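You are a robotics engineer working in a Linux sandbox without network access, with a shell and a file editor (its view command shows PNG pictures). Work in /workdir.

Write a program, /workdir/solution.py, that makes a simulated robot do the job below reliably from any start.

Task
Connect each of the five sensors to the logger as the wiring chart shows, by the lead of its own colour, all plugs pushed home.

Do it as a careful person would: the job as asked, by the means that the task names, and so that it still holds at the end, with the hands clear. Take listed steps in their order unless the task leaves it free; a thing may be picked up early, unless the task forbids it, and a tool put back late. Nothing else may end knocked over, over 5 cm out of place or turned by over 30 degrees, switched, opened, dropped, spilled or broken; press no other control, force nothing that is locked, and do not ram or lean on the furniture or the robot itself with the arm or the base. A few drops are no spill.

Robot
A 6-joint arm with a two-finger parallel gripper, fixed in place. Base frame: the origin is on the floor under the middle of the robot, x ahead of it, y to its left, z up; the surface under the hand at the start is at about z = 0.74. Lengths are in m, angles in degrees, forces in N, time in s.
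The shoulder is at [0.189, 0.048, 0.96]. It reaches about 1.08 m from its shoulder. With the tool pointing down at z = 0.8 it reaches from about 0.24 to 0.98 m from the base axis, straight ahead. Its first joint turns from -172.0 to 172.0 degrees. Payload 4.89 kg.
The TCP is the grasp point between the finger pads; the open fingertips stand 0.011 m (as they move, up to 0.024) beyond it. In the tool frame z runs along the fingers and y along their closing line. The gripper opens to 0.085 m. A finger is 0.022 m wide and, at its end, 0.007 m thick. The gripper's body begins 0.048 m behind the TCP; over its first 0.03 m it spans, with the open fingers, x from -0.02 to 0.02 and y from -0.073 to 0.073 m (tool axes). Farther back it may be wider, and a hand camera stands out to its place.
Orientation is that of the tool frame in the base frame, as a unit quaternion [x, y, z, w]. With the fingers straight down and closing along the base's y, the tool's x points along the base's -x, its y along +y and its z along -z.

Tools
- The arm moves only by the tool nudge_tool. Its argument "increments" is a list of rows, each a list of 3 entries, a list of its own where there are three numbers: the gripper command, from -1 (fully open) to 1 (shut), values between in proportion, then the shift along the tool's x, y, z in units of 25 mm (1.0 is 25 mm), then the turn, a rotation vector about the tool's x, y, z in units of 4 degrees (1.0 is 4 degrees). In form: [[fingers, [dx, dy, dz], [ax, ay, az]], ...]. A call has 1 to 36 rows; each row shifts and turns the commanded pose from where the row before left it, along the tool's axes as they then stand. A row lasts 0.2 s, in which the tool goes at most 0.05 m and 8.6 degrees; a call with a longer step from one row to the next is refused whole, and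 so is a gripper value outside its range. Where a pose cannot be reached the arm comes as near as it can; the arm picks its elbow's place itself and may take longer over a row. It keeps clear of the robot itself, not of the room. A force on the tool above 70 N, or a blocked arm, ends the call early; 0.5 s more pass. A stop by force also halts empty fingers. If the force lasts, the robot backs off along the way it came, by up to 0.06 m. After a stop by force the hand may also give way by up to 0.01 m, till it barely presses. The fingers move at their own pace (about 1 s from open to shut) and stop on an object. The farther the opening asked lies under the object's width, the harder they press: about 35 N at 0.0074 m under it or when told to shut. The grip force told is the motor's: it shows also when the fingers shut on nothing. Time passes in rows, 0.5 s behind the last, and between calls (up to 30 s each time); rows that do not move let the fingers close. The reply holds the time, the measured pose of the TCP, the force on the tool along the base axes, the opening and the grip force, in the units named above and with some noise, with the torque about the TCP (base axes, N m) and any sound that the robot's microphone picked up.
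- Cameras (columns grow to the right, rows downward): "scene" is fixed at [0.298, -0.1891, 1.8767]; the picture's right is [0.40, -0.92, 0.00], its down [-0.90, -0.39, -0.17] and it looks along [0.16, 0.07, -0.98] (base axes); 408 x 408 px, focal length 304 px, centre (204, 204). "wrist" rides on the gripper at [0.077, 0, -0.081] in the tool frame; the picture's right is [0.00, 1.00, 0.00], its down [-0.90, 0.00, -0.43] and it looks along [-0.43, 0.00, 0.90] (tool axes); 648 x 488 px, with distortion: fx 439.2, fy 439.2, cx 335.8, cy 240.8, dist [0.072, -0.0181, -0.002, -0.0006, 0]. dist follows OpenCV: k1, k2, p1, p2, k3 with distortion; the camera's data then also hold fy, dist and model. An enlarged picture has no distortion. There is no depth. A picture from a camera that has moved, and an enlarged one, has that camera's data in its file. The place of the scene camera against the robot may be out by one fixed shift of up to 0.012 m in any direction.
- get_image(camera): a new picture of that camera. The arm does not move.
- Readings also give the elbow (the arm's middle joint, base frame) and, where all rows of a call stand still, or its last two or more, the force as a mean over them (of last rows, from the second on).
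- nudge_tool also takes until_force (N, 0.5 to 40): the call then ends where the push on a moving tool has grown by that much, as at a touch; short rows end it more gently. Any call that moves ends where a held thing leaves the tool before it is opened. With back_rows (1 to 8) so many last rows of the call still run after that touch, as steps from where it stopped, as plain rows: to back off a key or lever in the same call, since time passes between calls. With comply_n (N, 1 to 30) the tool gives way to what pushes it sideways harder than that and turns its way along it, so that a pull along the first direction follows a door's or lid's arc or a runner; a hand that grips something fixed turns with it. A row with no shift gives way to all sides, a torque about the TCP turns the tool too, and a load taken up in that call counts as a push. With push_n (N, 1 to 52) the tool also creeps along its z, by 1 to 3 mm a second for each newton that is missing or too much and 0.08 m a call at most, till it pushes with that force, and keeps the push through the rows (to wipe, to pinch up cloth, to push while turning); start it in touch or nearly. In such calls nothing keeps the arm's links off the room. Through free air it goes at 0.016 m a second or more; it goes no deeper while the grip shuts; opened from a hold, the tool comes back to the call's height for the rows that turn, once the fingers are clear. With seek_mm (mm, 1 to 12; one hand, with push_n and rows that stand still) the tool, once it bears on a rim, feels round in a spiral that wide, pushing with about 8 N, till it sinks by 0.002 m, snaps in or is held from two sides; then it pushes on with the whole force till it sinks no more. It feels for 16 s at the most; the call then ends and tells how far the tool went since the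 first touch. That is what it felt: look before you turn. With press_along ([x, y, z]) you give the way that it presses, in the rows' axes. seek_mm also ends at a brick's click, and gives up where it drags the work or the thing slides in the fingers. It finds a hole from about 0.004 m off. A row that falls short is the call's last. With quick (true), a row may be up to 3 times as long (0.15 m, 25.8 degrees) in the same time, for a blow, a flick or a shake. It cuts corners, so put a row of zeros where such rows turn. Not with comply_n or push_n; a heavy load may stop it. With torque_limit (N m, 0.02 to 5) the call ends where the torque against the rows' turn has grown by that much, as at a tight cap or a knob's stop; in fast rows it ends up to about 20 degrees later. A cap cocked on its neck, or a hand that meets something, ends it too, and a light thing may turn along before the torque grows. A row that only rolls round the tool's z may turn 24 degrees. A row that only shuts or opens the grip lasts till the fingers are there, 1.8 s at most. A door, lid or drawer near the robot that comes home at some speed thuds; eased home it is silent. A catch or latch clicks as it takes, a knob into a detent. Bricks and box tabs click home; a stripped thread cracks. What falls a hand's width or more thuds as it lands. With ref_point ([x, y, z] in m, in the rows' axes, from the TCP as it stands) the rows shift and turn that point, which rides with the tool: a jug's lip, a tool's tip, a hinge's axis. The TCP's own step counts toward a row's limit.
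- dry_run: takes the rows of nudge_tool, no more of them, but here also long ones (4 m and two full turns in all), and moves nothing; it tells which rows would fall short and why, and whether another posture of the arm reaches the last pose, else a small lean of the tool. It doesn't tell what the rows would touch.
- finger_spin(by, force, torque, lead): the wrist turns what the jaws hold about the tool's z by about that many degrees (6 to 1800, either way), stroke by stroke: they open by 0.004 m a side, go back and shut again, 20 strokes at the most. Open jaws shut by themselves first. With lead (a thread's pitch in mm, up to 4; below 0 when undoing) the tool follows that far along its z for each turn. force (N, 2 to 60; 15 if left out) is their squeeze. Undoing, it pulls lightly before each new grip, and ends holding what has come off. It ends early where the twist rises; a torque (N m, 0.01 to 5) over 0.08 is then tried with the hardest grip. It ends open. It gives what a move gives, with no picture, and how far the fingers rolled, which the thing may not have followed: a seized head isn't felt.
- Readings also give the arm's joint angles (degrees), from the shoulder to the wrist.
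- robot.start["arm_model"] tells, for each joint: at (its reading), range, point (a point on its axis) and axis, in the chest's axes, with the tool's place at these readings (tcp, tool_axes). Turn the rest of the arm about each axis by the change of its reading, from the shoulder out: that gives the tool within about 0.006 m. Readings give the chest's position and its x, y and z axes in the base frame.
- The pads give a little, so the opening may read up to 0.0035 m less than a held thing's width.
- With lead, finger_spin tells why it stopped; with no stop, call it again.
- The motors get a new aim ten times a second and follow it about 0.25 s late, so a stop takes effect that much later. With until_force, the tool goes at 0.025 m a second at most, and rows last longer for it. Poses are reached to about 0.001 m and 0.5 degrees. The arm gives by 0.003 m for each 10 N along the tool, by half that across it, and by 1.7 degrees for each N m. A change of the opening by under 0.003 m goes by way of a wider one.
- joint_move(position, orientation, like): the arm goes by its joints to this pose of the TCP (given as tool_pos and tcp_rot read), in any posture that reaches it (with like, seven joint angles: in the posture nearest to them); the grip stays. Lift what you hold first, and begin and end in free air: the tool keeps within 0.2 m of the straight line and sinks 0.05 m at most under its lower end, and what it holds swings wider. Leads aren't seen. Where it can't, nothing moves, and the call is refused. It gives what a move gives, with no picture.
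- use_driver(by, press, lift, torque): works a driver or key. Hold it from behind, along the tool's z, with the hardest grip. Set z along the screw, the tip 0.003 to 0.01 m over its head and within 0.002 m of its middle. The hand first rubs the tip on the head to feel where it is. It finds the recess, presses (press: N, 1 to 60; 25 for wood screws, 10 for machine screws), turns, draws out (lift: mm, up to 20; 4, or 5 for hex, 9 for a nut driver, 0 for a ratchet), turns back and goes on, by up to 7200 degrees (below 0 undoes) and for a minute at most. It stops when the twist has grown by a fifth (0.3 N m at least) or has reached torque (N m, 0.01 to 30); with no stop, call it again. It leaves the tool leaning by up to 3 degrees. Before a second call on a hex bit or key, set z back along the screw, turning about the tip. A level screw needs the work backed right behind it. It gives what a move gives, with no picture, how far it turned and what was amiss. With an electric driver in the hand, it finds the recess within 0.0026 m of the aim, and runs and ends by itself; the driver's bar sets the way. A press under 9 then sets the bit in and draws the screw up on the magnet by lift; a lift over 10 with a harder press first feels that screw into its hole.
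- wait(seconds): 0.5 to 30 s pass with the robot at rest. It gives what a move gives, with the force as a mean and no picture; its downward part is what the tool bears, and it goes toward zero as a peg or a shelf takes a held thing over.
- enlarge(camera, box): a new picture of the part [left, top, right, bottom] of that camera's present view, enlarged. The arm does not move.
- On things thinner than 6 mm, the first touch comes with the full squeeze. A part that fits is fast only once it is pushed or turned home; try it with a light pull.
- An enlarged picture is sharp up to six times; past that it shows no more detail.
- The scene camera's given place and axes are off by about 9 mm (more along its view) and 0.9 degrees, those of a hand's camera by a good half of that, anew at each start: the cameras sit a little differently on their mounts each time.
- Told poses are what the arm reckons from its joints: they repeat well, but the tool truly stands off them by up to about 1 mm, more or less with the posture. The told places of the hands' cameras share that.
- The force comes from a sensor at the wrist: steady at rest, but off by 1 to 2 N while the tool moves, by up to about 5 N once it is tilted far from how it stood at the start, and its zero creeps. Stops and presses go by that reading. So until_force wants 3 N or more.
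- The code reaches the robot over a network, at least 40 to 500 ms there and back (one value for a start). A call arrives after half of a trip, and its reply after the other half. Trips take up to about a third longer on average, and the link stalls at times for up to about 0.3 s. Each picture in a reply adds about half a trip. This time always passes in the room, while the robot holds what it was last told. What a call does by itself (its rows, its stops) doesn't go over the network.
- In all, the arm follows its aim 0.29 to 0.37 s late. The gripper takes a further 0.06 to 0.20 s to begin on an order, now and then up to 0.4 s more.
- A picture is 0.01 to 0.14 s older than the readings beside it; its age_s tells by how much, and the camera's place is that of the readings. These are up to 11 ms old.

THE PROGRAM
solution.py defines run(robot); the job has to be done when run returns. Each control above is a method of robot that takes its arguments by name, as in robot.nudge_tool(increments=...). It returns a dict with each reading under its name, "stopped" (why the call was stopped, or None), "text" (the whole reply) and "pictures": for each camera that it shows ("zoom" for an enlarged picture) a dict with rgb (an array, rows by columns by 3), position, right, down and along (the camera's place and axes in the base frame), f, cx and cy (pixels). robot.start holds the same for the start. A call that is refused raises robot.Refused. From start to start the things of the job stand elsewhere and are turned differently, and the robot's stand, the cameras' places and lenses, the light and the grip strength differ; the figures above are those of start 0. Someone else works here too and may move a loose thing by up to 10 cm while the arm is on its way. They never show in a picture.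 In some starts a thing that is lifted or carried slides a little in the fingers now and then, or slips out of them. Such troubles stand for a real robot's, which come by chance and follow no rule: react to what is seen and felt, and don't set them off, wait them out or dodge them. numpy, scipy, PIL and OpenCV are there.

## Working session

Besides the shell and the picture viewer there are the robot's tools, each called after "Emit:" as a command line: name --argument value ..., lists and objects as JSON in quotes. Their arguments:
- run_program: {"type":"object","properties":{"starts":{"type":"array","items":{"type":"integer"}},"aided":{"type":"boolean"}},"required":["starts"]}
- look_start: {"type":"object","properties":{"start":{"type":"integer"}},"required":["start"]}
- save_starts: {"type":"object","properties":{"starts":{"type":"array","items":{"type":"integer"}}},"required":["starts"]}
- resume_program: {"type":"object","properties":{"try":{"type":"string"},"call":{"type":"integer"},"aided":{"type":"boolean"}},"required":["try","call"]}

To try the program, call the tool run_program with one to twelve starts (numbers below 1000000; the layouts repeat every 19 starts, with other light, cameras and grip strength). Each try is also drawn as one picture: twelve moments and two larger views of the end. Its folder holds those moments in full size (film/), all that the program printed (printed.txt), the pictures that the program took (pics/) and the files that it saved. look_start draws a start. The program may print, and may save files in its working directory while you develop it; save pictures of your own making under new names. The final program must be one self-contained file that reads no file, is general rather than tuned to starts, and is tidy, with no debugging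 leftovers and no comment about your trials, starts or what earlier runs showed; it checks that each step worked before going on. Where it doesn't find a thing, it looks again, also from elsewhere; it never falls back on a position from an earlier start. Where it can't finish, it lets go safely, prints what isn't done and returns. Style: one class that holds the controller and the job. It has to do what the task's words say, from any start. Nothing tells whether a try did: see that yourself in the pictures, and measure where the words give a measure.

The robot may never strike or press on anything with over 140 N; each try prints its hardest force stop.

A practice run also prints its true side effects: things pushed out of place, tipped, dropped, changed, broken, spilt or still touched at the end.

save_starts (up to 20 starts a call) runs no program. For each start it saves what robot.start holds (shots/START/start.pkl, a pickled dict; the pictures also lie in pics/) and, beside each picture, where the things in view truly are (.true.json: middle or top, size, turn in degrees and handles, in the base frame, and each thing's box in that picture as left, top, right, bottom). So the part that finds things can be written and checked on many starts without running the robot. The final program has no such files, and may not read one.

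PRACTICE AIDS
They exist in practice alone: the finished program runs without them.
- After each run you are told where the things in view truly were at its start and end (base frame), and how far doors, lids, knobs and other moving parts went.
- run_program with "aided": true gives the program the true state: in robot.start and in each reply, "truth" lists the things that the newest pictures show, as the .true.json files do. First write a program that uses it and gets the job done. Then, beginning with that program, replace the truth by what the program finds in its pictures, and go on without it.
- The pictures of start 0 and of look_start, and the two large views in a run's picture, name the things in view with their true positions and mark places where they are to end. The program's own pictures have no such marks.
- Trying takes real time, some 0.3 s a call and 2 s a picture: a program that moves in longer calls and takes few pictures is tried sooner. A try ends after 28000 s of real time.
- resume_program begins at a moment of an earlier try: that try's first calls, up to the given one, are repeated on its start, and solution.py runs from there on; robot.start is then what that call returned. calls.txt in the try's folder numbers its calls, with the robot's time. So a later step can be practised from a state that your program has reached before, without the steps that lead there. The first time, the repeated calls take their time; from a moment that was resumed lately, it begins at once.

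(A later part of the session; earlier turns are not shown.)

View /workdir/tmp/m.jpg

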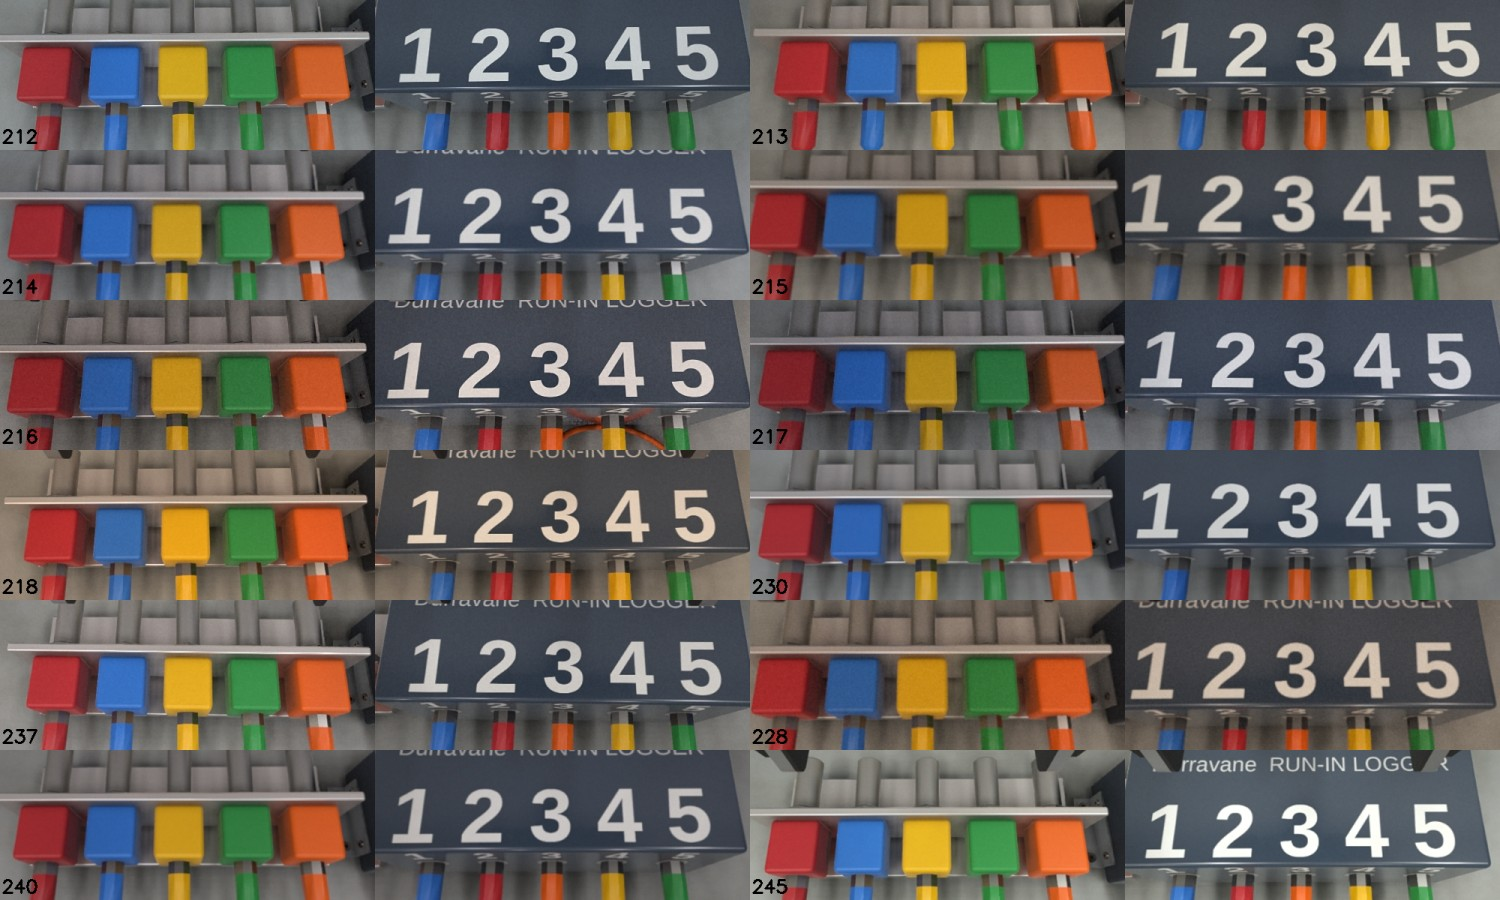

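View /workdir/runs/022_start218/film.png

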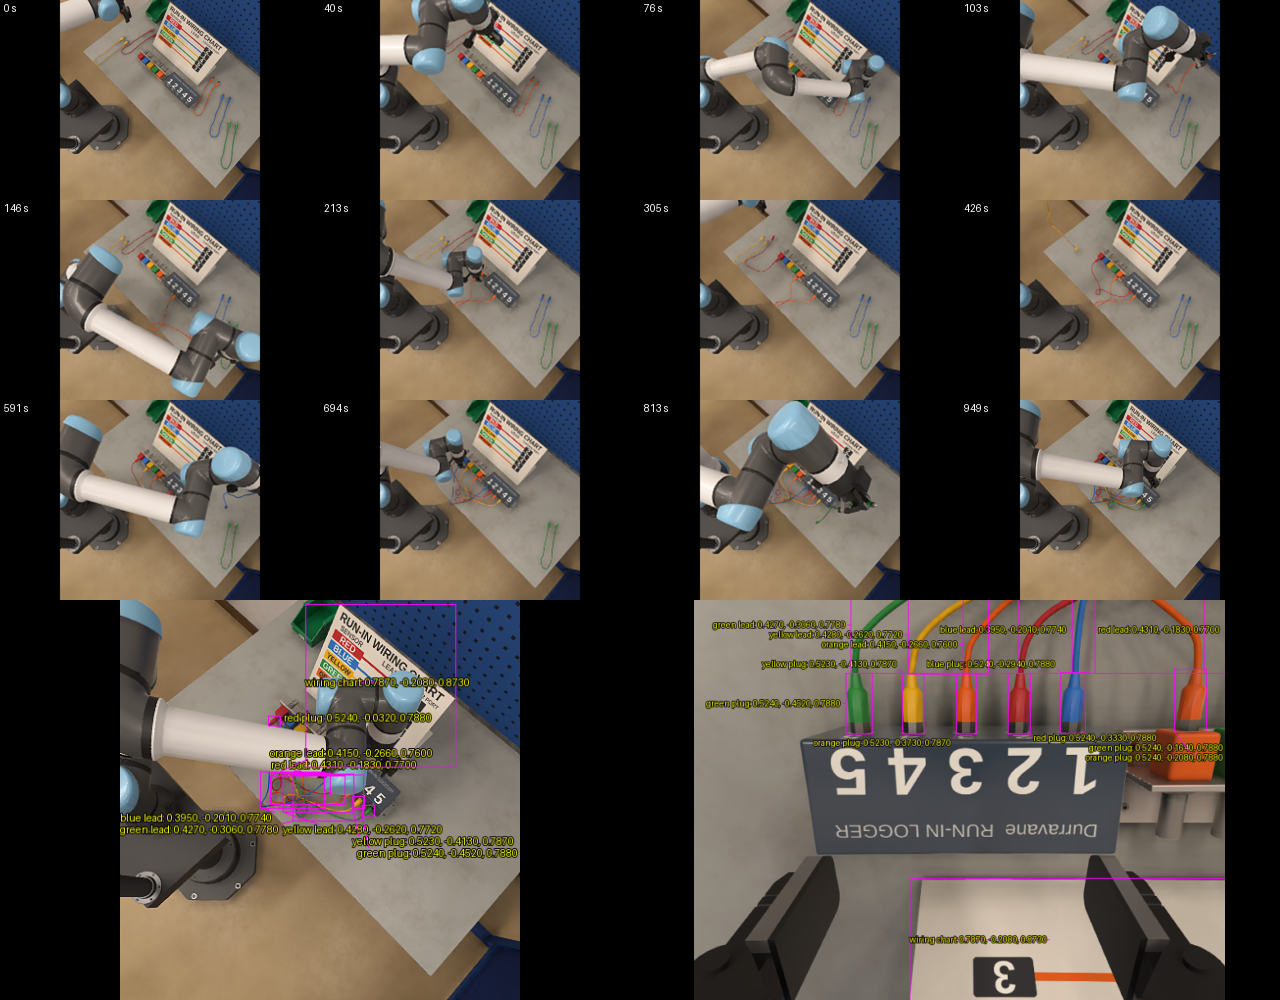

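```bash
cd /workdir && sed -n 1,420p solution.py
```

```text
"""Connect five sensors to a logger, each by the lead of its own colour, as the wiring chart shows.

The robot first measures the sockets and reads the chart. Then it takes the leads one by one: it
finds a plug, lifts the whole lead out from among the others, lays it out, pushes the plug in until
it snaps, and fetches the other plug. At the end it looks at all ten plugs once more.

Everything is found with the wrist camera. Lengths are in metres, angles in degrees, forces in
newtons. A hand pose is the place of the TCP and (heading, pitch, roll): at zero the fingers point
down, close along y, and the camera looks from behind the hand toward +x. A socket goes by its
sensor's colour or by its port's number. A step that does not work raises RuntimeError.
"""
import functools
import itertools
from types import SimpleNamespace

import cv2
import numpy as np
from scipy import ndimage, optimize
from scipy.spatial import ConvexHull, cKDTree
from scipy.spatial.transform import Rotation

UP = np.array([0.0, 0.0, 1.0])

# The colours of the leads with their hues, and what else a cell in the map of the table can hold.
COLOURS = ("red", "orange", "yellow", "green", "blue")
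HUE_BANDS = ((-40, 8), (8, 30), (30, 68), (90, 170), (195, 245))
UNSEEN, BARE, OTHER = -2, -1, 5
MAP_STEP, TRACE_STEP = 0.0015, 0.008

# A lead: how far down it hangs from the fingers, and how far its free plug can be from the seated one.
LEAD_LENGTH, LEAD_REACH, CABLE_RADIUS = 0.53, 0.42, 0.0021

# The plug, along its axis from the middle of its coloured body. Held a little behind that, at
# PLUG_GRIP, it leaves the hand room to lean before a device.
PLUG_RADIUS, PIN_RADIUS, PLUG_GRIP = 0.007, 0.0024, -0.003
PLUG_COLLAR, PLUG_TIP, PIN_LENGTH = (0.012, 0.02), 0.03, 0.01
PLUG_PROFILE = ((-0.022, -0.012, -0.009, 0.02, 0.0201), (0.003, 0.0045, PLUG_RADIUS, PLUG_RADIUS, PIN_RADIUS))
COLLAR_RING = np.array([(across, min(0.0065, 0.0092 - abs(across))) for across in np.linspace(-0.0056, 0.0056, 12)])
PLUG_OUTLINE = np.array(  # place, radius and slope of the body, its shoulder, the boot and the cable
    [(place, 0.0066, 0) for place in (0.009, 0.004, -0.001, -0.006)]
    + [(-0.01, 0.0067, slope) for slope in (0.3, 0.5, 0.7, 0.85, 1.0)]
    + [(place, 0.0064 + 0.16 * place, 0.16) for place in (-0.017, -0.019, -0.021)]
    + [(-0.022, 0.0029, 0.5), (-0.022, 0.0029, 0.8), (-0.025, 0.002, 0)])

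# The devices, measured from the middle of their row of sockets: (back, left, up) from and to.
SOCKET_HEIGHT = 0.048
SENSOR_PITCH, PORT_PITCH = 0.044, 0.0396
SENSOR_SOLIDS = (((0.0, -0.104, -0.048), (0.034, 0.104, 0.016)),
                 ((0.034, -0.122, -0.048), (0.04, 0.122, 0.022)),
                 ((0.04, -0.096, -0.048), (0.09, 0.096, 0.008)),
                 ((0.004, -0.122, -0.048), (0.04, 0.122, -0.043)))
LOGGER_SOLIDS = (((0.0, -0.11, -0.048), (0.083, 0.11, 0.035)),
                 ((0.012, -0.128, -0.048), (0.07, 0.128, -0.044)))

# Plugs are carried in a lane before the devices, and get there round the end of their row.
LANE, ROW_END = -0.095, 0.31
HOME_FORCE = 21.0

# The chart: a leaning sheet. Places on it are (left, up) from the middle of its foot.
CHART_WIDTH, CHART_LENGTH, CHART_DEPTH, CHART_LEAN = 0.42, 0.3, 0.195, 28.0
CHART_ROWS = (0.226, 0.193, 0.160, 0.127, 0.094)
CHART_LABEL, CHART_BOX = (0.073, 0.190), (-0.160, -0.112)

# The figures 1 to 5 in bold print.
DIGITS = (".+###..  .####+.  .#####.  ...###.  ######+",
          "#####..  ######+  ###+##+  ..+###.  ##++...",
          "#++##..  +#..+##  .+..+##  ..####.  ##+....",
          "..###..  ....##+  ...+##.  .##.##.  ######.",
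          "..+##..  ...###.  ..####.  .#+.##.  ###+###",
          "..+##..  .+##+..  ....+##  ##++##+  ....+##",
          "..+##..  .##+...  ##...##  #######  ++..+##",
          "++###++  #######  #######  ....##.  ######+",
          "#######  #######  .#####.  ....##.  .####+.")

# The hand and the arm. A held plug lies PLUG_DEPTH beyond the TCP; the arm gives by GIVE for each newton.
OPEN, GRIP_OPENING, RELEASE_OPENING = 0.085, 0.03, 0.024
FINGER_THICKNESS, PLUG_DEPTH, GIVE = 0.007, 0.018, 0.00029
UPPER_ARM, FOREARM, WRIST_SIDE, WRIST_LINK, HAND_LENGTH = 0.425, 0.392, 0.133, 0.1, 0.242


def unit(vector):
    return vector / (np.linalg.norm(vector, axis=-1, keepdims=True) + 1e-12)


def length(vector):
    """The length of vectors as seen from above."""
    return np.linalg.norm(vector[..., :2], axis=-1)


def wrap(angle):
    return (angle + 180.0) % 360.0 - 180.0


def heading_of(vector):
    return float(np.degrees(np.arctan2(vector[1], vector[0])))


def turn(heading, pitch=0.0, roll=0.0):
    """Axes (forward, left, up) as columns; a positive pitch raises the forward axis."""
    return Rotation.from_euler("ZYX", [heading, -pitch, roll], degrees=True).as_matrix()


def tool_axes(angles):
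    return turn(*angles) * [-1.0, 1.0, -1.0]


def corners(low, high):
    return np.array(list(itertools.product(*zip(low, high))), float)


def disc(radius):
    size = 2 * int(round(radius)) + 1
    return cv2.getStructuringElement(cv2.MORPH_ELLIPSE, (size, size))


def solid(points):
    """A convex body: its corners and the planes that bound it."""
    return SimpleNamespace(points=points, planes=np.unique(ConvexHull(points).equations.round(6), axis=0))


def distance_to(solids, points):
    """Distance of each point from the nearest body; it errs on the short side."""
    gaps = [(points @ body.planes[:, :3].T + body.planes[:, 3]).max(-1) for body in solids]
    return np.min(gaps, axis=0) if gaps else np.ones(points.shape[:-1])


def project(view, points):
    """Pixel (column, row) of points in the base frame; far outside for what is not in sight."""
    local = (np.asarray(points) - view.eye) @ view.axes
    depth = np.maximum(local[..., 2], 1e-4)
    x, y = local[..., 0] / depth, local[..., 1] / depth
    k1, k2, p1, p2 = view.dist[:4]
    r2 = x * x + y * y
    bend = np.minimum(r2, 1.2)
    gain = 1 + k1 * bend + k2 * bend * bend
    near = r2 < 1.2
    u = view.lens[0, 0] * (x * gain + near * (2 * p1 * x * y + p2 * (r2 + 2 * x * x)))
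    v = view.lens[1, 1] * (y * gain + near * (p1 * (r2 + 2 * y * y) + 2 * p2 * x * y))
    return np.clip(np.stack([u + view.lens[0, 2], v + view.lens[1, 2]], -1), -2e4, 2e4)


def sample(image, pixels, smooth=True):
    """The image at an array of pixels, zero outside it."""
    grid = pixels.astype(np.float32).reshape(-1, pixels.shape[-2], 2)
    values = cv2.remap(image, grid, None, cv2.INTER_LINEAR if smooth else cv2.INTER_NEAREST)
    return values.reshape(pixels.shape[:-1] + image.shape[2:])


def plane_grid(centre, row_axis, column_axis, half_height, half_width, step):
    """Evenly spaced points of a rectangle, as rows by columns."""
    rows = np.arange(-round(half_height / step), round(half_height / step) + 1) * step
    columns = np.arange(-round(half_width / step), round(half_width / step) + 1) * step
    return centre + rows[:, None, None] * row_axis + columns[None, :, None] * column_axis


def hue_and_strength(rgb):
    """Hue, and a saturation that fades where the picture is too dark to tell."""
    hue, saturation, value = cv2.split(cv2.cvtColor(rgb, cv2.COLOR_RGB2HSV))
    return (hue + 60) % 360 - 60, saturation * np.minimum(value / 0.13, 1)


def colour_labels(rgb, least=0.42):
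    """Index into COLOURS for each pixel of a white-balanced image, BARE where it has none of them."""
    hue, strength = hue_and_strength(rgb)
    labels = np.full(hue.shape, BARE, np.int8)
    for index, (low, high) in enumerate(HUE_BANDS):
        labels[(strength > least) & (hue >= low) & (hue < high)] = index
    return labels


def tint(rgb, colour):
    """For each pixel, how surely it shows this colour (0 to 1), then the logarithms of its own."""
    rgb = cv2.GaussianBlur(rgb, (0, 0), 0.7)
    hue, strength = hue_and_strength(rgb)
    low, high = HUE_BANDS[COLOURS.index(colour)]
    sure = np.clip(np.minimum(hue - low, high - hue) / 6 + 0.5, 0, 1) * np.clip((strength - 0.2) / 0.4, 0, 1)
    return np.dstack([sure, np.log(rgb + 0.08)])


def direction(heading, pitch=0.0):
    heading, pitch = np.radians(np.broadcast_arrays(heading, pitch))
    return np.stack([np.cos(pitch) * np.cos(heading), np.cos(pitch) * np.sin(heading), np.sin(pitch)], -1)


def plug_outline(eye, poses):
    """Points on the outline of plugs at (x, y, z, heading, pitch) and on their collars, with normals."""
    middle, axis = poses[:, None, :3], direction(poses[:, 3], poses[:, 4])[:, None]
    sight = unit(eye - middle)
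    side = unit(np.cross(axis, sight))
    near = np.cross(side, axis)
    slant = np.sum(sight * axis, -1, keepdims=True) / np.sum(sight * near, -1, keepdims=True)
    place, radius, slope = np.vstack([PLUG_OUTLINE] * 2).T[..., None]
    sine = np.clip(slope * slant, -0.85, 0.85)
    flank = np.repeat([1, -1], len(PLUG_OUTLINE))[:, None] * np.sqrt(1 - sine ** 2) * side + sine * near
    ring = COLLAR_RING[:, :1] * side + COLLAR_RING[:, 1:] * near
    points = [place * axis + radius * flank] + [end * axis + ring for end in PLUG_COLLAR]
    normals = [unit(flank - slope * axis)] + [np.broadcast_to(np.cross(sight, side), ring.shape)] * 2
    return middle + np.concatenate(points, 1), np.concatenate(normals, 1)


def plug_scores(view, tinted, poses, margin):
    """For each pose, how well the colour ends or changes its shade at the outline, and how sharp the collar is."""
    points, normals = plug_outline(view.eye, poses)
    inner, outer = project(view, points - margin * normals), project(view, points + margin * normals)
    seen = sample(view.open, inner, False) * sample(view.open, outer, False)
    inside, outside = sample(tinted, inner), sample(tinted, outer)
    edge = np.tanh(np.linalg.norm((inside - outside)[..., 1:], axis=-1) / 0.4)
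    step = inside[..., 0] - outside[..., 0] + 0.6 * edge * np.minimum(inside[..., 0], outside[..., 0]) ** 2
    step[:, -len(COLLAR_RING):] = edge[:, -len(COLLAR_RING):]
    return np.sum(step * seen, 1) / np.maximum(seen.sum(1), 0.72 * seen.shape[1])


def fit_plug(view, tinted, guess, spread):
    """The plug that lies best on the picture; `spread` is its play (along, across, up, heading, pitch)."""
    random = np.random.default_rng(0)
    frame = np.eye(5)
    frame[:3, :3] = turn(guess[3]).T
    pixel = np.linalg.norm(guess[:3] - view.eye) / view.lens[0, 0]
    best, scatter = np.zeros(5), np.eye(5)
    for margin in np.geomspace(max(0.0012, 2.5 * pixel), max(0.00025, 1.6 * pixel), 12):
        soft = cv2.GaussianBlur(tinted, (0, 0), 0.6 * margin / pixel)
        tries = random.multivariate_normal(best, scatter, 500)
        scores = plug_scores(view, soft, guess + tries * spread @ frame, margin) - 0.004 * np.sum(tries ** 2, 1)
        leaders = tries[np.argsort(scores)[-50:]]
        best, scatter = leaders.mean(0), 2.2 * np.cov(leaders.T) + 1e-4 * np.eye(5)
    pose = guess + best * spread @ frame
    score = plug_scores(view, tinted, pose[None], max(0.0012, 1.8 * pixel))[0]
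    return SimpleNamespace(place=pose[:3], heading=wrap(pose[3]), pitch=pose[4], score=score, fine=scores.max())


def plug_footprint(plug):
    """Points on the rim and on the axis of a plug, as seen from above."""
    along = np.linspace(PLUG_PROFILE[0][0], PLUG_TIP, 53)
    lines = [np.column_stack([along, side * np.interp(along, *PLUG_PROFILE), 0 * along]) for side in (-1, 0, 1)]
    return plug.place + np.vstack(lines) @ turn(plug.heading).T


def room_beside(place, heading, points, blind=0.0):
    """The free way to the left and right of a place, over the fingers' width; `blind` hides points near the axis."""
    along, across, _ = ((points - place) @ turn(heading)).T
    across = across[(np.abs(along) < 0.0125) & (np.abs(across) >= blind)]
    return np.array([across[across >= 0].min(initial=1.0), -across[across < 0].max(initial=-1.0)])


def without_specks(mask, least):
    """A mask without its parts of fewer than `least` pixels."""
    _, parts, stats, _ = cv2.connectedComponentsWithStats(mask.astype(np.uint8))
    return (parts > 0) & (stats[parts, cv2.CC_STAT_AREA] >= least)


def bridged(mask, reach):
    """A mask of lines with their gaps, up to `reach` pixels long, filled in."""
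    filled = mask.copy()
    for heading in range(0, 180, 15):
        ends = np.rint(reach / 2 * (1 + np.outer([-1, 1], direction(heading)[:2]))).astype(int).tolist()
        line = cv2.line(np.zeros((reach + 1, reach + 1), np.uint8), *ends, 1)
        filled |= cv2.morphologyEx(mask.astype(np.uint8), cv2.MORPH_CLOSE, line) > 0
    return filled


def read_digits(patches):
    """The numbers 1 to 5 shown, once each, by five upright patches of light print on dark."""
    ink = np.array([[{"#": 1.0, "+": 0.5, ".": 0.0}[c] for c in row.replace(" ", "")] for row in DIGITS])
    shapes = [unit((shape - shape.mean()).ravel()) for shape in np.hsplit(ink, 5)]
    match = np.zeros((5, 5))
    for index, patch in enumerate(patches):
        level = (np.percentile(patch, 25) + np.percentile(patch, 96)) / 2
        count, parts, stats, middles = cv2.connectedComponentsWithStats((patch > level).astype(np.uint8))
        if count < 2:
            continue
        off_centre = np.linalg.norm(middles[1:] / patch.shape[::-1] - 0.5, axis=1)
        best = 1 + np.argmax(stats[1:, 4] * np.exp(-(off_centre / 0.25) ** 2))
        x, y, width, height, _ = stats[best]
        glyph = (parts[y:y + height, x:x + width] == best).astype(np.float32)
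        glyph = cv2.resize(glyph, (7, 9), interpolation=cv2.INTER_AREA)
        match[index] = [unit((glyph - glyph.mean()).ravel()) @ shape for shape in shapes]
    rows, numbers = optimize.linear_sum_assignment(-match)
    if np.sum((match.argmax(1) == numbers) & (match[rows, numbers] > 0.6)) < 4:
        return None
    return [int(number) + 1 for number in numbers]


def fingertip(opening):
    """How far the fingertips stand beyond the TCP."""
    return np.sqrt(0.057 ** 2 - (opening / 2 - 0.006) ** 2) - 0.033


def finger_blocks(opening):
    """The corners of the blocks that make up the two fingers, in the tool frame."""
    gap, tip = opening / 2, fingertip(opening)
    blocks = [corners((-0.011, gap, tip - 0.038), (0.011, gap + 0.007, tip)),
              corners((-0.008, gap, tip - 0.04), (0.008, gap + 0.014, tip - 0.007)),
              np.vstack([corners((-0.014, gap, tip - 0.05), (0.014, gap + 0.034, tip - 0.035)),
                         corners((-0.019, 0.01, -0.09), (0.019, 0.069, -0.06))])]
    return blocks + [block * [1, -1, 1] for block in blocks]


@functools.lru_cache(maxsize=None)
def hand_points(opening):
    """Points on the outside of the gripper, in the tool frame."""
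    edges = [np.linspace(a, b, 4) for block in finger_blocks(opening)
             for a, b in itertools.combinations(block[ConvexHull(block).vertices], 2)
             if np.count_nonzero(a - b) == 1 or a[0] * b[0] > 0 > (a[2] + 0.055) * (b[2] + 0.055)]
    around = np.radians(np.arange(0, 360, 45))
    rings = [np.column_stack([0.04 * np.cos(around), 0.04 * np.sin(around), np.full(8, z)])
             for z in (-0.1, -0.14, -0.18)]
    links = corners((-0.018, -0.02, -0.03), (0.018, 0.02, -0.019))
    points = np.vstack(edges + rings + [links, corners((-0.055, -0.015, -0.125), (-0.03, 0.015, -0.085))])
    return np.unique(points.round(4), axis=0)


class Wiring:
    """The controller and the job."""

    def __init__(self, robot):
        self.robot = robot
        self.reading = robot.start
        self.sounds = ""

        # The arm: the pose and the opening that it was last told, and what it holds.
        self.aim = self.aim_axes = None
        self.angles = np.zeros(3)
        self.opening = OPEN
        self.hold = None
        self.take_measured_pose()
        self.shoulder = np.add(robot.start["chest position"], robot.start["arm_model"]["point"][0])
        self.aim_errors = [np.zeros(3)]

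        # The wrist camera: how it is told to sit in the tool frame, the correction to that, and its colour cast.
        self.mount = np.zeros(6)
        self.white = None
        self.wrist = self.camera(robot.start["pictures"]["wrist"])
        self.wrist.told_eye = (self.wrist.told_eye - self.aim) @ self.aim_axes
        self.wrist.told_axes = self.aim_axes.T @ self.wrist.told_axes

        # The bench.
        self.table = 0.74
        self.devices = []
        self.sockets = {}
        self.chart = []
        self.ports = {}

        # The leads: which plugs are in, what lies on the table, and what has been tried on them.
        self.seated = {}
        self.grid = self.map = None
        self.plugs = []
        self.lumps = self.cables = self.cable_colours = self.raised = None
        self.expected = {}
        self.phantoms = []
        self.tried = []
        self.tugs = dict.fromkeys(COLOURS, 0)
        self.snags = dict.fromkeys(COLOURS, 0)

    # ---------------------------------------------------------------- moving

    def call(self, control, **arguments):
        """Use one of the robot's controls, and note what was heard meanwhile."""
        try:
            reply = control(**arguments)
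        except self.robot.Refused as refusal:
            raise RuntimeError(f"the robot refused: {refusal}") from refusal
        self.sounds += str(reply.get("heard") or "")
        return reply

    def nudge(self, rows, **options):
        self.reading = self.call(self.robot.nudge_tool, increments=rows, **options)

    def measured_pose(self):
        return np.array(self.reading["tool_pos"]), Rotation.from_quat(self.reading["tcp_rot"]).as_matrix()

    def take_measured_pose(self):
        """Take the pose that the arm reports as the one it was told to hold."""
        self.aim, self.aim_axes = self.measured_pose()
        heading, pitch, roll = Rotation.from_matrix(self.aim_axes * [-1, 1, -1]).as_euler("ZYX", degrees=True)
        self.angles = np.array([self.angles[0] + wrap(heading - self.angles[0]), -pitch, roll])

    def force(self):
        return np.array(self.reading.get("mean force", self.reading["force"]))

    def row(self, shift=(0, 0, 0), spin=(0, 0, 0)):
        """One row for nudge_tool, from a shift and a rotation vector along the tool's axes."""
        fingers = float(np.clip(1 - 2 * self.opening / OPEN, -1, 1))
        return [fingers, [float(s) / 0.025 for s in shift], [float(a) / 4 for a in spin]]

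    def follow(self, poses, speed=0.24, rest=1, pressing=False, **options):
        """Move in straight lines through (place, angles) poses; tell whether the last was reached."""
        rows, marks = [], []
        place, axes, angles = self.aim, self.aim_axes, self.angles
        for goal, goal_angles in poses:
            count = max(1, int(np.ceil(np.linalg.norm(goal - place) / (0.2 * speed))),
                        int(np.ceil(np.linalg.norm(goal_angles - angles) / 7.0)))
            for step, step_angles in zip(np.linspace(place, goal, count + 1)[1:],
                                         np.linspace(angles, goal_angles, count + 1)[1:]):
                step_axes = tool_axes(step_angles)
                spin = Rotation.from_matrix(axes.T @ step_axes).as_rotvec(degrees=True)
                rows.append(self.row((step - place) @ axes, spin))
                place, axes, angles = step, step_axes, step_angles
                marks.append((place, axes, angles))
        rows += [self.row()] * rest
        marks += marks[-1:] * rest
        for first in range(0, len(rows), 36):
            self.nudge(rows[first:first + 36], **options)
            self.aim, self.aim_axes, self.angles = marks[first:first + 36][-1]
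            place, axes = self.measured_pose()
            twist = Rotation.from_matrix(axes.T @ self.aim_axes).magnitude()
            if self.reading["stopped"] or np.linalg.norm(place - self.aim) > 0.012 * (1 + pressing) or twist > 0.06:
                self.take_measured_pose()
                return False
        if not pressing and np.linalg.norm(self.force()) < 3:
            self.aim = self.aim + 0.4 * (place - self.aim)
            self.aim_axes = self.aim_axes @ Rotation.from_rotvec(
                0.4 * Rotation.from_matrix(self.aim_axes.T @ axes).as_rotvec()).as_matrix()
        return True

    def move(self, poses, **options):
        """Follow the poses through free air, and make sure of getting there."""
        if not self.follow(poses, rest=2, **options):
            self.shift(0.02 * UP)
            raise RuntimeError("the arm stopped short of its goal")
```

```bash
cd /workdir && ls runs/022_start218/pics | head -30; python3 tmp/lint.py; grep -n "#" solution.py | wc -l; grep -n -i "start [0-9]\|trial\|debug\|layout\|todo\|earlier" solution.py
```

```text
000_scene.json
000_scene.png
000_wrist.json
000_wrist.png
003_wrist.json
003_wrist.png
006_wrist.json
006_wrist.png
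008_wrist.json
008_wrist.png
016_wrist.json
016_wrist.png
018_wrist.json
018_wrist.png
021_wrist.json
021_wrist.png
023_wrist.json
023_wrist.png
026_wrist.json
026_wrist.png
028_wrist.json
028_wrist.png
031_wrist.json
031_wrist.png
033_wrist.json
033_wrist.png
036_wrist.json
036_wrist.png
038_wrist.json
038_wrist.png
once: ['__init__', 'run']
attrs never read: {None}
self attrs undefined: set() | clash: set()
33
```

```bash
cd /workdir && python3 - <<'E'
import cv2, numpy as np, glob
ims=[]
for r in ['022_start%d'%s for s in (212,213,214,215,216,217,218,230,237,228,240,245)]:
    p=f'runs/{r}/pics/000_scene.png'
    im=cv2.imread(p)[0:260,130:408]
    ims.append(cv2.resize(im,None,fx=1.35,fy=1.35,interpolation=cv2.INTER_CUBIC))
cv2.imwrite('tmp/c.jpg',np.vstack([np.hstack(ims[i:i+4]) for i in (0,4,8)]),[1,90])
ps=[f'runs/022_start218/pics/{n}_wrist.png' for n in ('016','018','021','023','026','028')]
ims=[cv2.resize(cv2.imread(p)[::-1,::-1],None,fx=.7,fy=.7,interpolation=cv2.INTER_AREA) for p in ps]
cv2.imwrite('tmp/d.jpg',np.vstack([np.hstack(ims[:3]),np.hstack(ims[3:])]),[1,88])
E
tail -120 solution.py
```

```text
        grip = self.plan_grip(plug)
        return grip.cost if grip else 12 + length(plug.place - self.shoulder)

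    def connect_one_end(self, colour):
        """Find a loose plug of the lead and put it in, or else draw it to where it can be taken."""
        plugs = self.search(colour)
        plug = self.look_closely(min(plugs, key=self.effort)) if plugs else self.hidden_plug(colour)
        others = [other for other in self.plugs_of(colour) if other is not plug and self.plan_grip(other)]
        if others and self.effort(others[0]) < self.effort(plug) - 1:
            plug = self.look_closely(others[0])
        self.expected[colour] = plug.place
        grip = self.plan_grip(plug) if plugs else None
        if grip is None:
            self.loosen(plug)
        else:
            self.take_hold(grip)
            self.deliver()

    def gap_at(self, view, colour, name):
        """How far the plug stands out of a socket; None if the view shows no plug of that colour there."""
        socket, tinted = self.sockets[name], tint(view.rgb, colour)
        view.open = view.clear
        home = socket.place - PLUG_COLLAR[1] * socket.axes[:, 0]
        guesses = np.array([np.r_[home - gap * socket.axes[:, 0], socket.heading, 0]
                            for gap in np.linspace(0, PIN_LENGTH, 11)])
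        guess = guesses[plug_scores(view, tinted, guesses, 0.0015).argmax()]
        plug = fit_plug(view, tinted, guess, [0.002, 0.001, 0.0002, 2, 3])
        return (home - plug.place) @ socket.axes[:, 0] if plug.score > 0.5 else None

    def measure_gaps(self, device, names):
        """How far each plug of a device stands out, as against the others. One that is out counts as loose again.

        The line of sight is nearly upright, so that a plug's height is not mistaken for its depth.
        """
        gaps, unseen = {}, {name: colour for name, colour in zip(names, COLOURS) if name in self.seated}
        for yaw in (0, 25, -25):
            if unseen:
                middle = np.mean([self.sockets[name].place for name in unseen], 0) - 0.02 * device.axes[:, 0]
                view = self.look_at(middle, 0.22, (device.heading + yaw, -8, 0), -14)
                gaps.update({name: self.gap_at(view, colour, name) for name, colour in unseen.items()})
                unseen = {name: colour for name, colour in unseen.items() if gaps[name] is None}
        for name, colour in unseen.items():
            del self.seated[name], gaps[name]
            self.expected[colour] = self.sockets[name].place - 0.1 * device.axes[:, 0]
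        level = min(np.median([-0.0005, *gaps.values()]), 0.0005)
        return {name: gap - level for name, gap in gaps.items()}

    def inspect(self):
        """Look at every plug that was put in and push home any that stands out; tell whether none is left so."""
        (sensors, logger), ports, pushed = self.devices, [self.ports[colour] for colour in COLOURS], set()
        for _ in range(4):
            self.sounds = ""
            gaps = {**self.measure_gaps(sensors, COLOURS), **self.measure_gaps(logger, ports)}
            proud = [name for name, gap in gaps.items() if gap > (0.002 if name in pushed else 0.0008)]
            if not proud:
                return True
            for name in proud:
                if self.attempt(self.push_home, name, gaps[name]):
                    pushed.add(name)
        return False

    def attempt(self, step, *arguments):
        """Take a step; after trouble, lay down what is held and get the hand clear."""
        try:
            return step(*arguments)
        except RuntimeError as trouble:
            print(f"Trouble: {trouble}.")
        try:
            if self.hold:
                self.put_down()
                return None
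        except RuntimeError:
            if self.hold:
                self.shift(min(self.hold.place[2] + 0.003 - self.aim[2], 0) * UP, speed=0.025, until_force=4)
        self.let_go()
        return None

    def connect(self, colour):
        """Work on a lead until both its plugs are in, or until it is better to come back to it."""
        in_vain = 0
        for _ in range(10):
            left_to_do = len(self.open_ends(colour))
            if not left_to_do:
                return
            anew = left_to_do == 1 and in_vain >= 3
            self.attempt(self.lay_anew if anew else self.connect_one_end, colour)
            in_vain = 0 if anew or len(self.open_ends(colour)) < left_to_do else in_vain + 1
            if "pop" in self.sounds:
                self.attempt(self.inspect)

    def learn_the_bench(self):
        """Find and measure all that stands on the table; give the order in which to take the leads."""
        self.locate_devices()
        self.feel_table()
        self.measure_sockets()
        self.ports = self.read_chart()
        self.start_map()
        return self.order_of_leads()

    def work(self):
        """Do the job; tell what is left undone."""
        order = self.attempt(self.learn_the_bench) or self.attempt(self.learn_the_bench)
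        if not order:
            return ["no lead is connected"]
        checked = False
        for _ in range(4):
            for colour in order:
                self.connect(colour)
            checked = self.attempt(self.inspect)
            if checked and len(self.seated) == len(self.sockets):
                break
        self.shift(0.05 * UP)
        undone = [f"the {colour} lead is not in " + ("its sensor" if name == colour else f"port {name}")
                  for colour in COLOURS for name in self.open_ends(colour)]
        return undone + ["the last check of the plugs did not pass"] * (not checked)


def run(robot):
    undone = Wiring(robot).work()
    print("Not done: " + "; ".join(undone) if undone else "All five leads are connected.")
```

View /workdir/tmp/d.jpg

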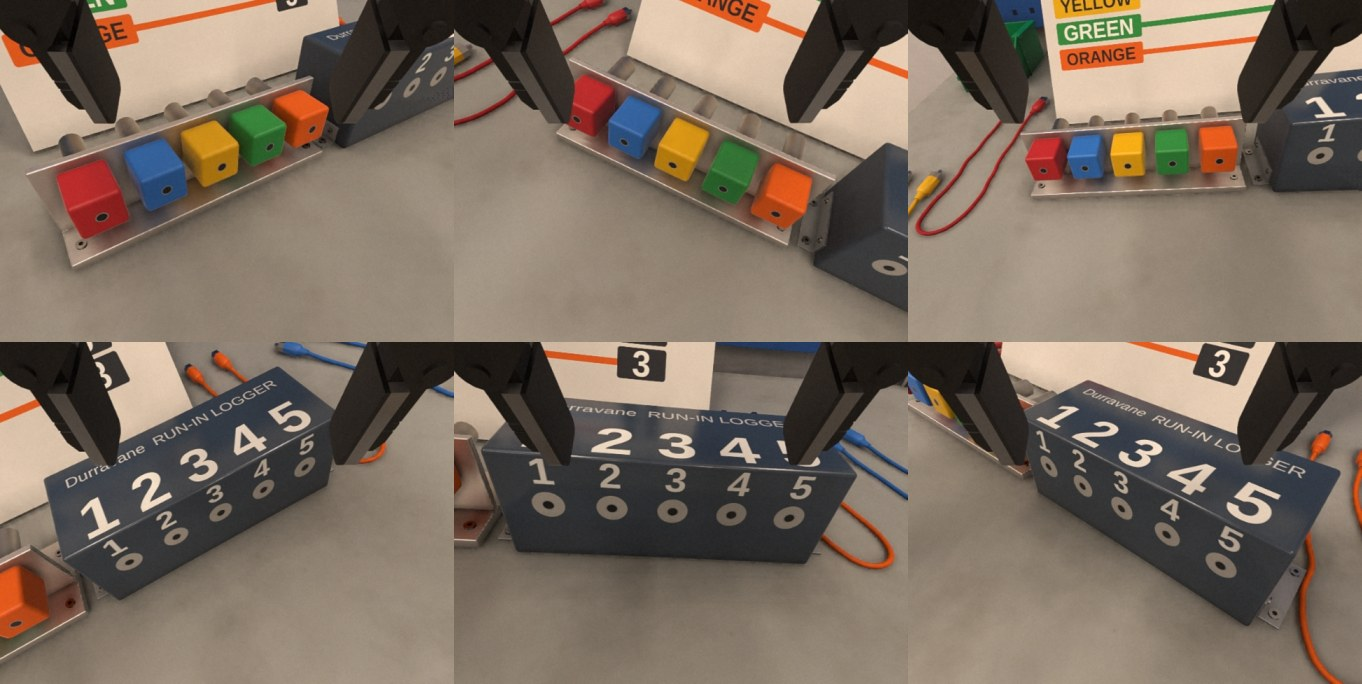

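```bash
cd /workdir && python3 - <<'E'
import cv2, numpy as np, glob
runs=sorted(glob.glob('runs/021_start*'))+sorted(glob.glob('runs/022_start*'))
ims=[]
for r in runs:
    ps=sorted(glob.glob(r+'/pics/*wrist.png'),key=lambda p:int(p.split('/')[-1].split('_')[0]))[1:16]
    def sc(p):
        im=cv2.imread(p); hsv=cv2.cvtColor(im,cv2.COLOR_BGR2HSV)
        g=hsv[...,2].astype(float)
        return ((g>np.percentile(g,99)*0.85)&(hsv[...,1]<80)).mean()*(((hsv[...,1]>120)&(g>90)).mean())
    p=max(ps,key=sc)
    im=cv2.resize(cv2.imread(p)[::-1,::-1],None,fx=.42,fy=.42,interpolation=cv2.INTER_AREA)
    cv2.putText(im,r[-3:],(2,198),0,0.6,(0,255,255),2)
    ims.append(im)
cv2.imwrite('tmp/d.jpg',np.vstack([np.hstack(ims[i:i+6]) for i in range(0,24,6)]),[1,92])
E
cat runs/02[12]_start*/printed.txt | sort | uniq -c; grep -l Trouble runs/02[12]_start*/printed.txt
```

```text
     24 All five leads are connected.
      7 Trouble: the fingers did not shut on the lead alone.
      1 Trouble: the fingers met something on their way down.
      3 Trouble: the lead caught on something.
      1 Trouble: the lead slipped out of the fingers.
      2 Trouble: the plug sits badly in the fingers.
      1 Trouble: there is no free way for the arm.
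      1 Trouble: there is no room for the fingers.
runs/021_start200/printed.txt
runs/021_start209/printed.txt
runs/021_start211/printed.txt
runs/022_start213/printed.txt
runs/022_start214/printed.txt
runs/022_start218/printed.txt
runs/022_start230/printed.txt
runs/022_start237/printed.txt
```

View /workdir/tmp/d.jpg

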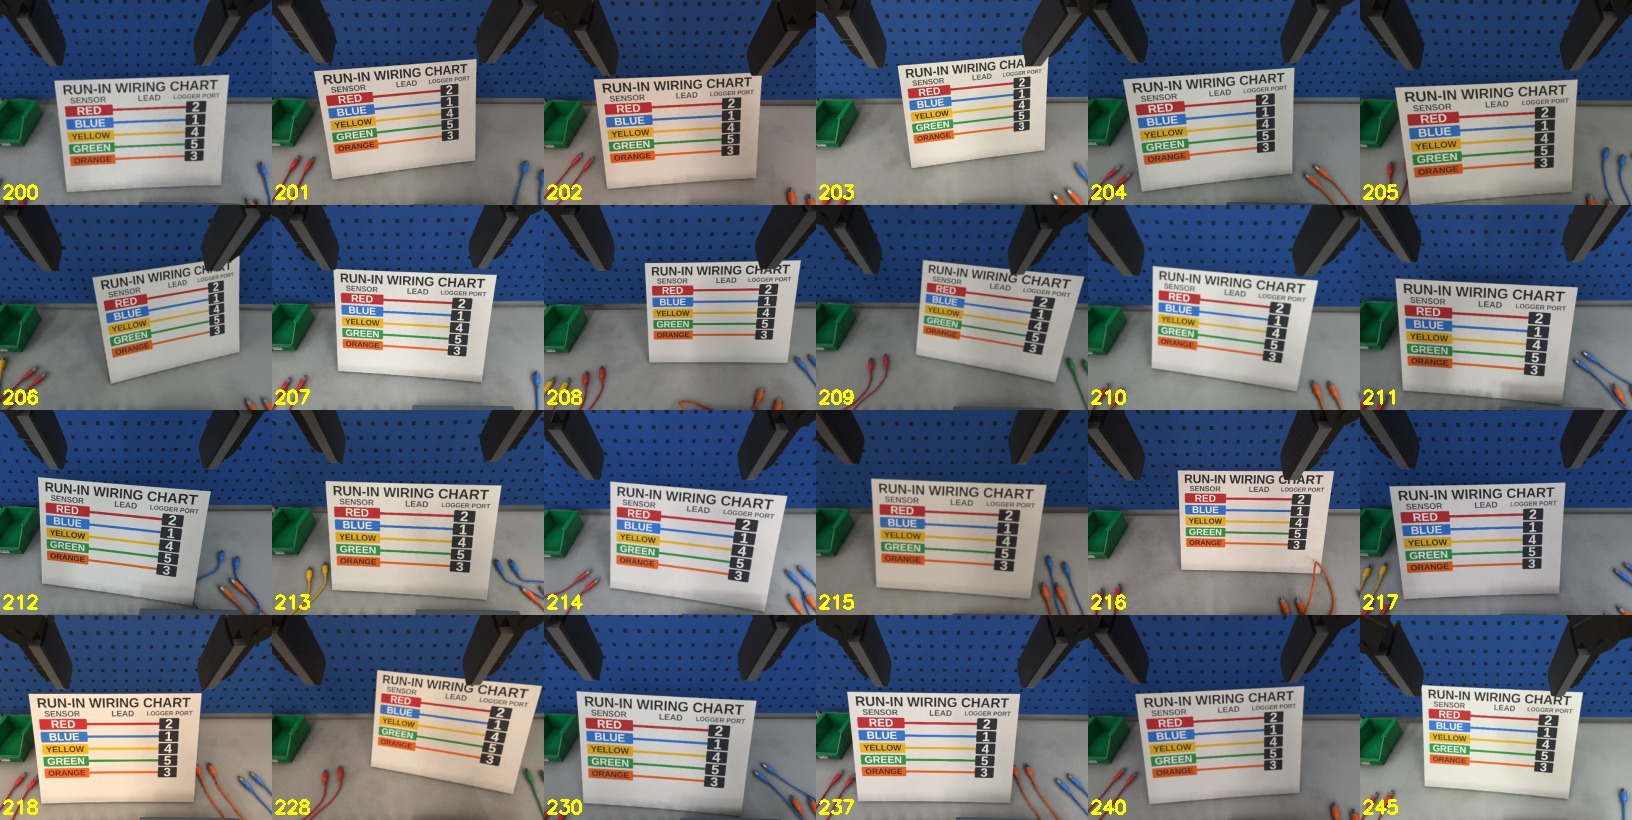

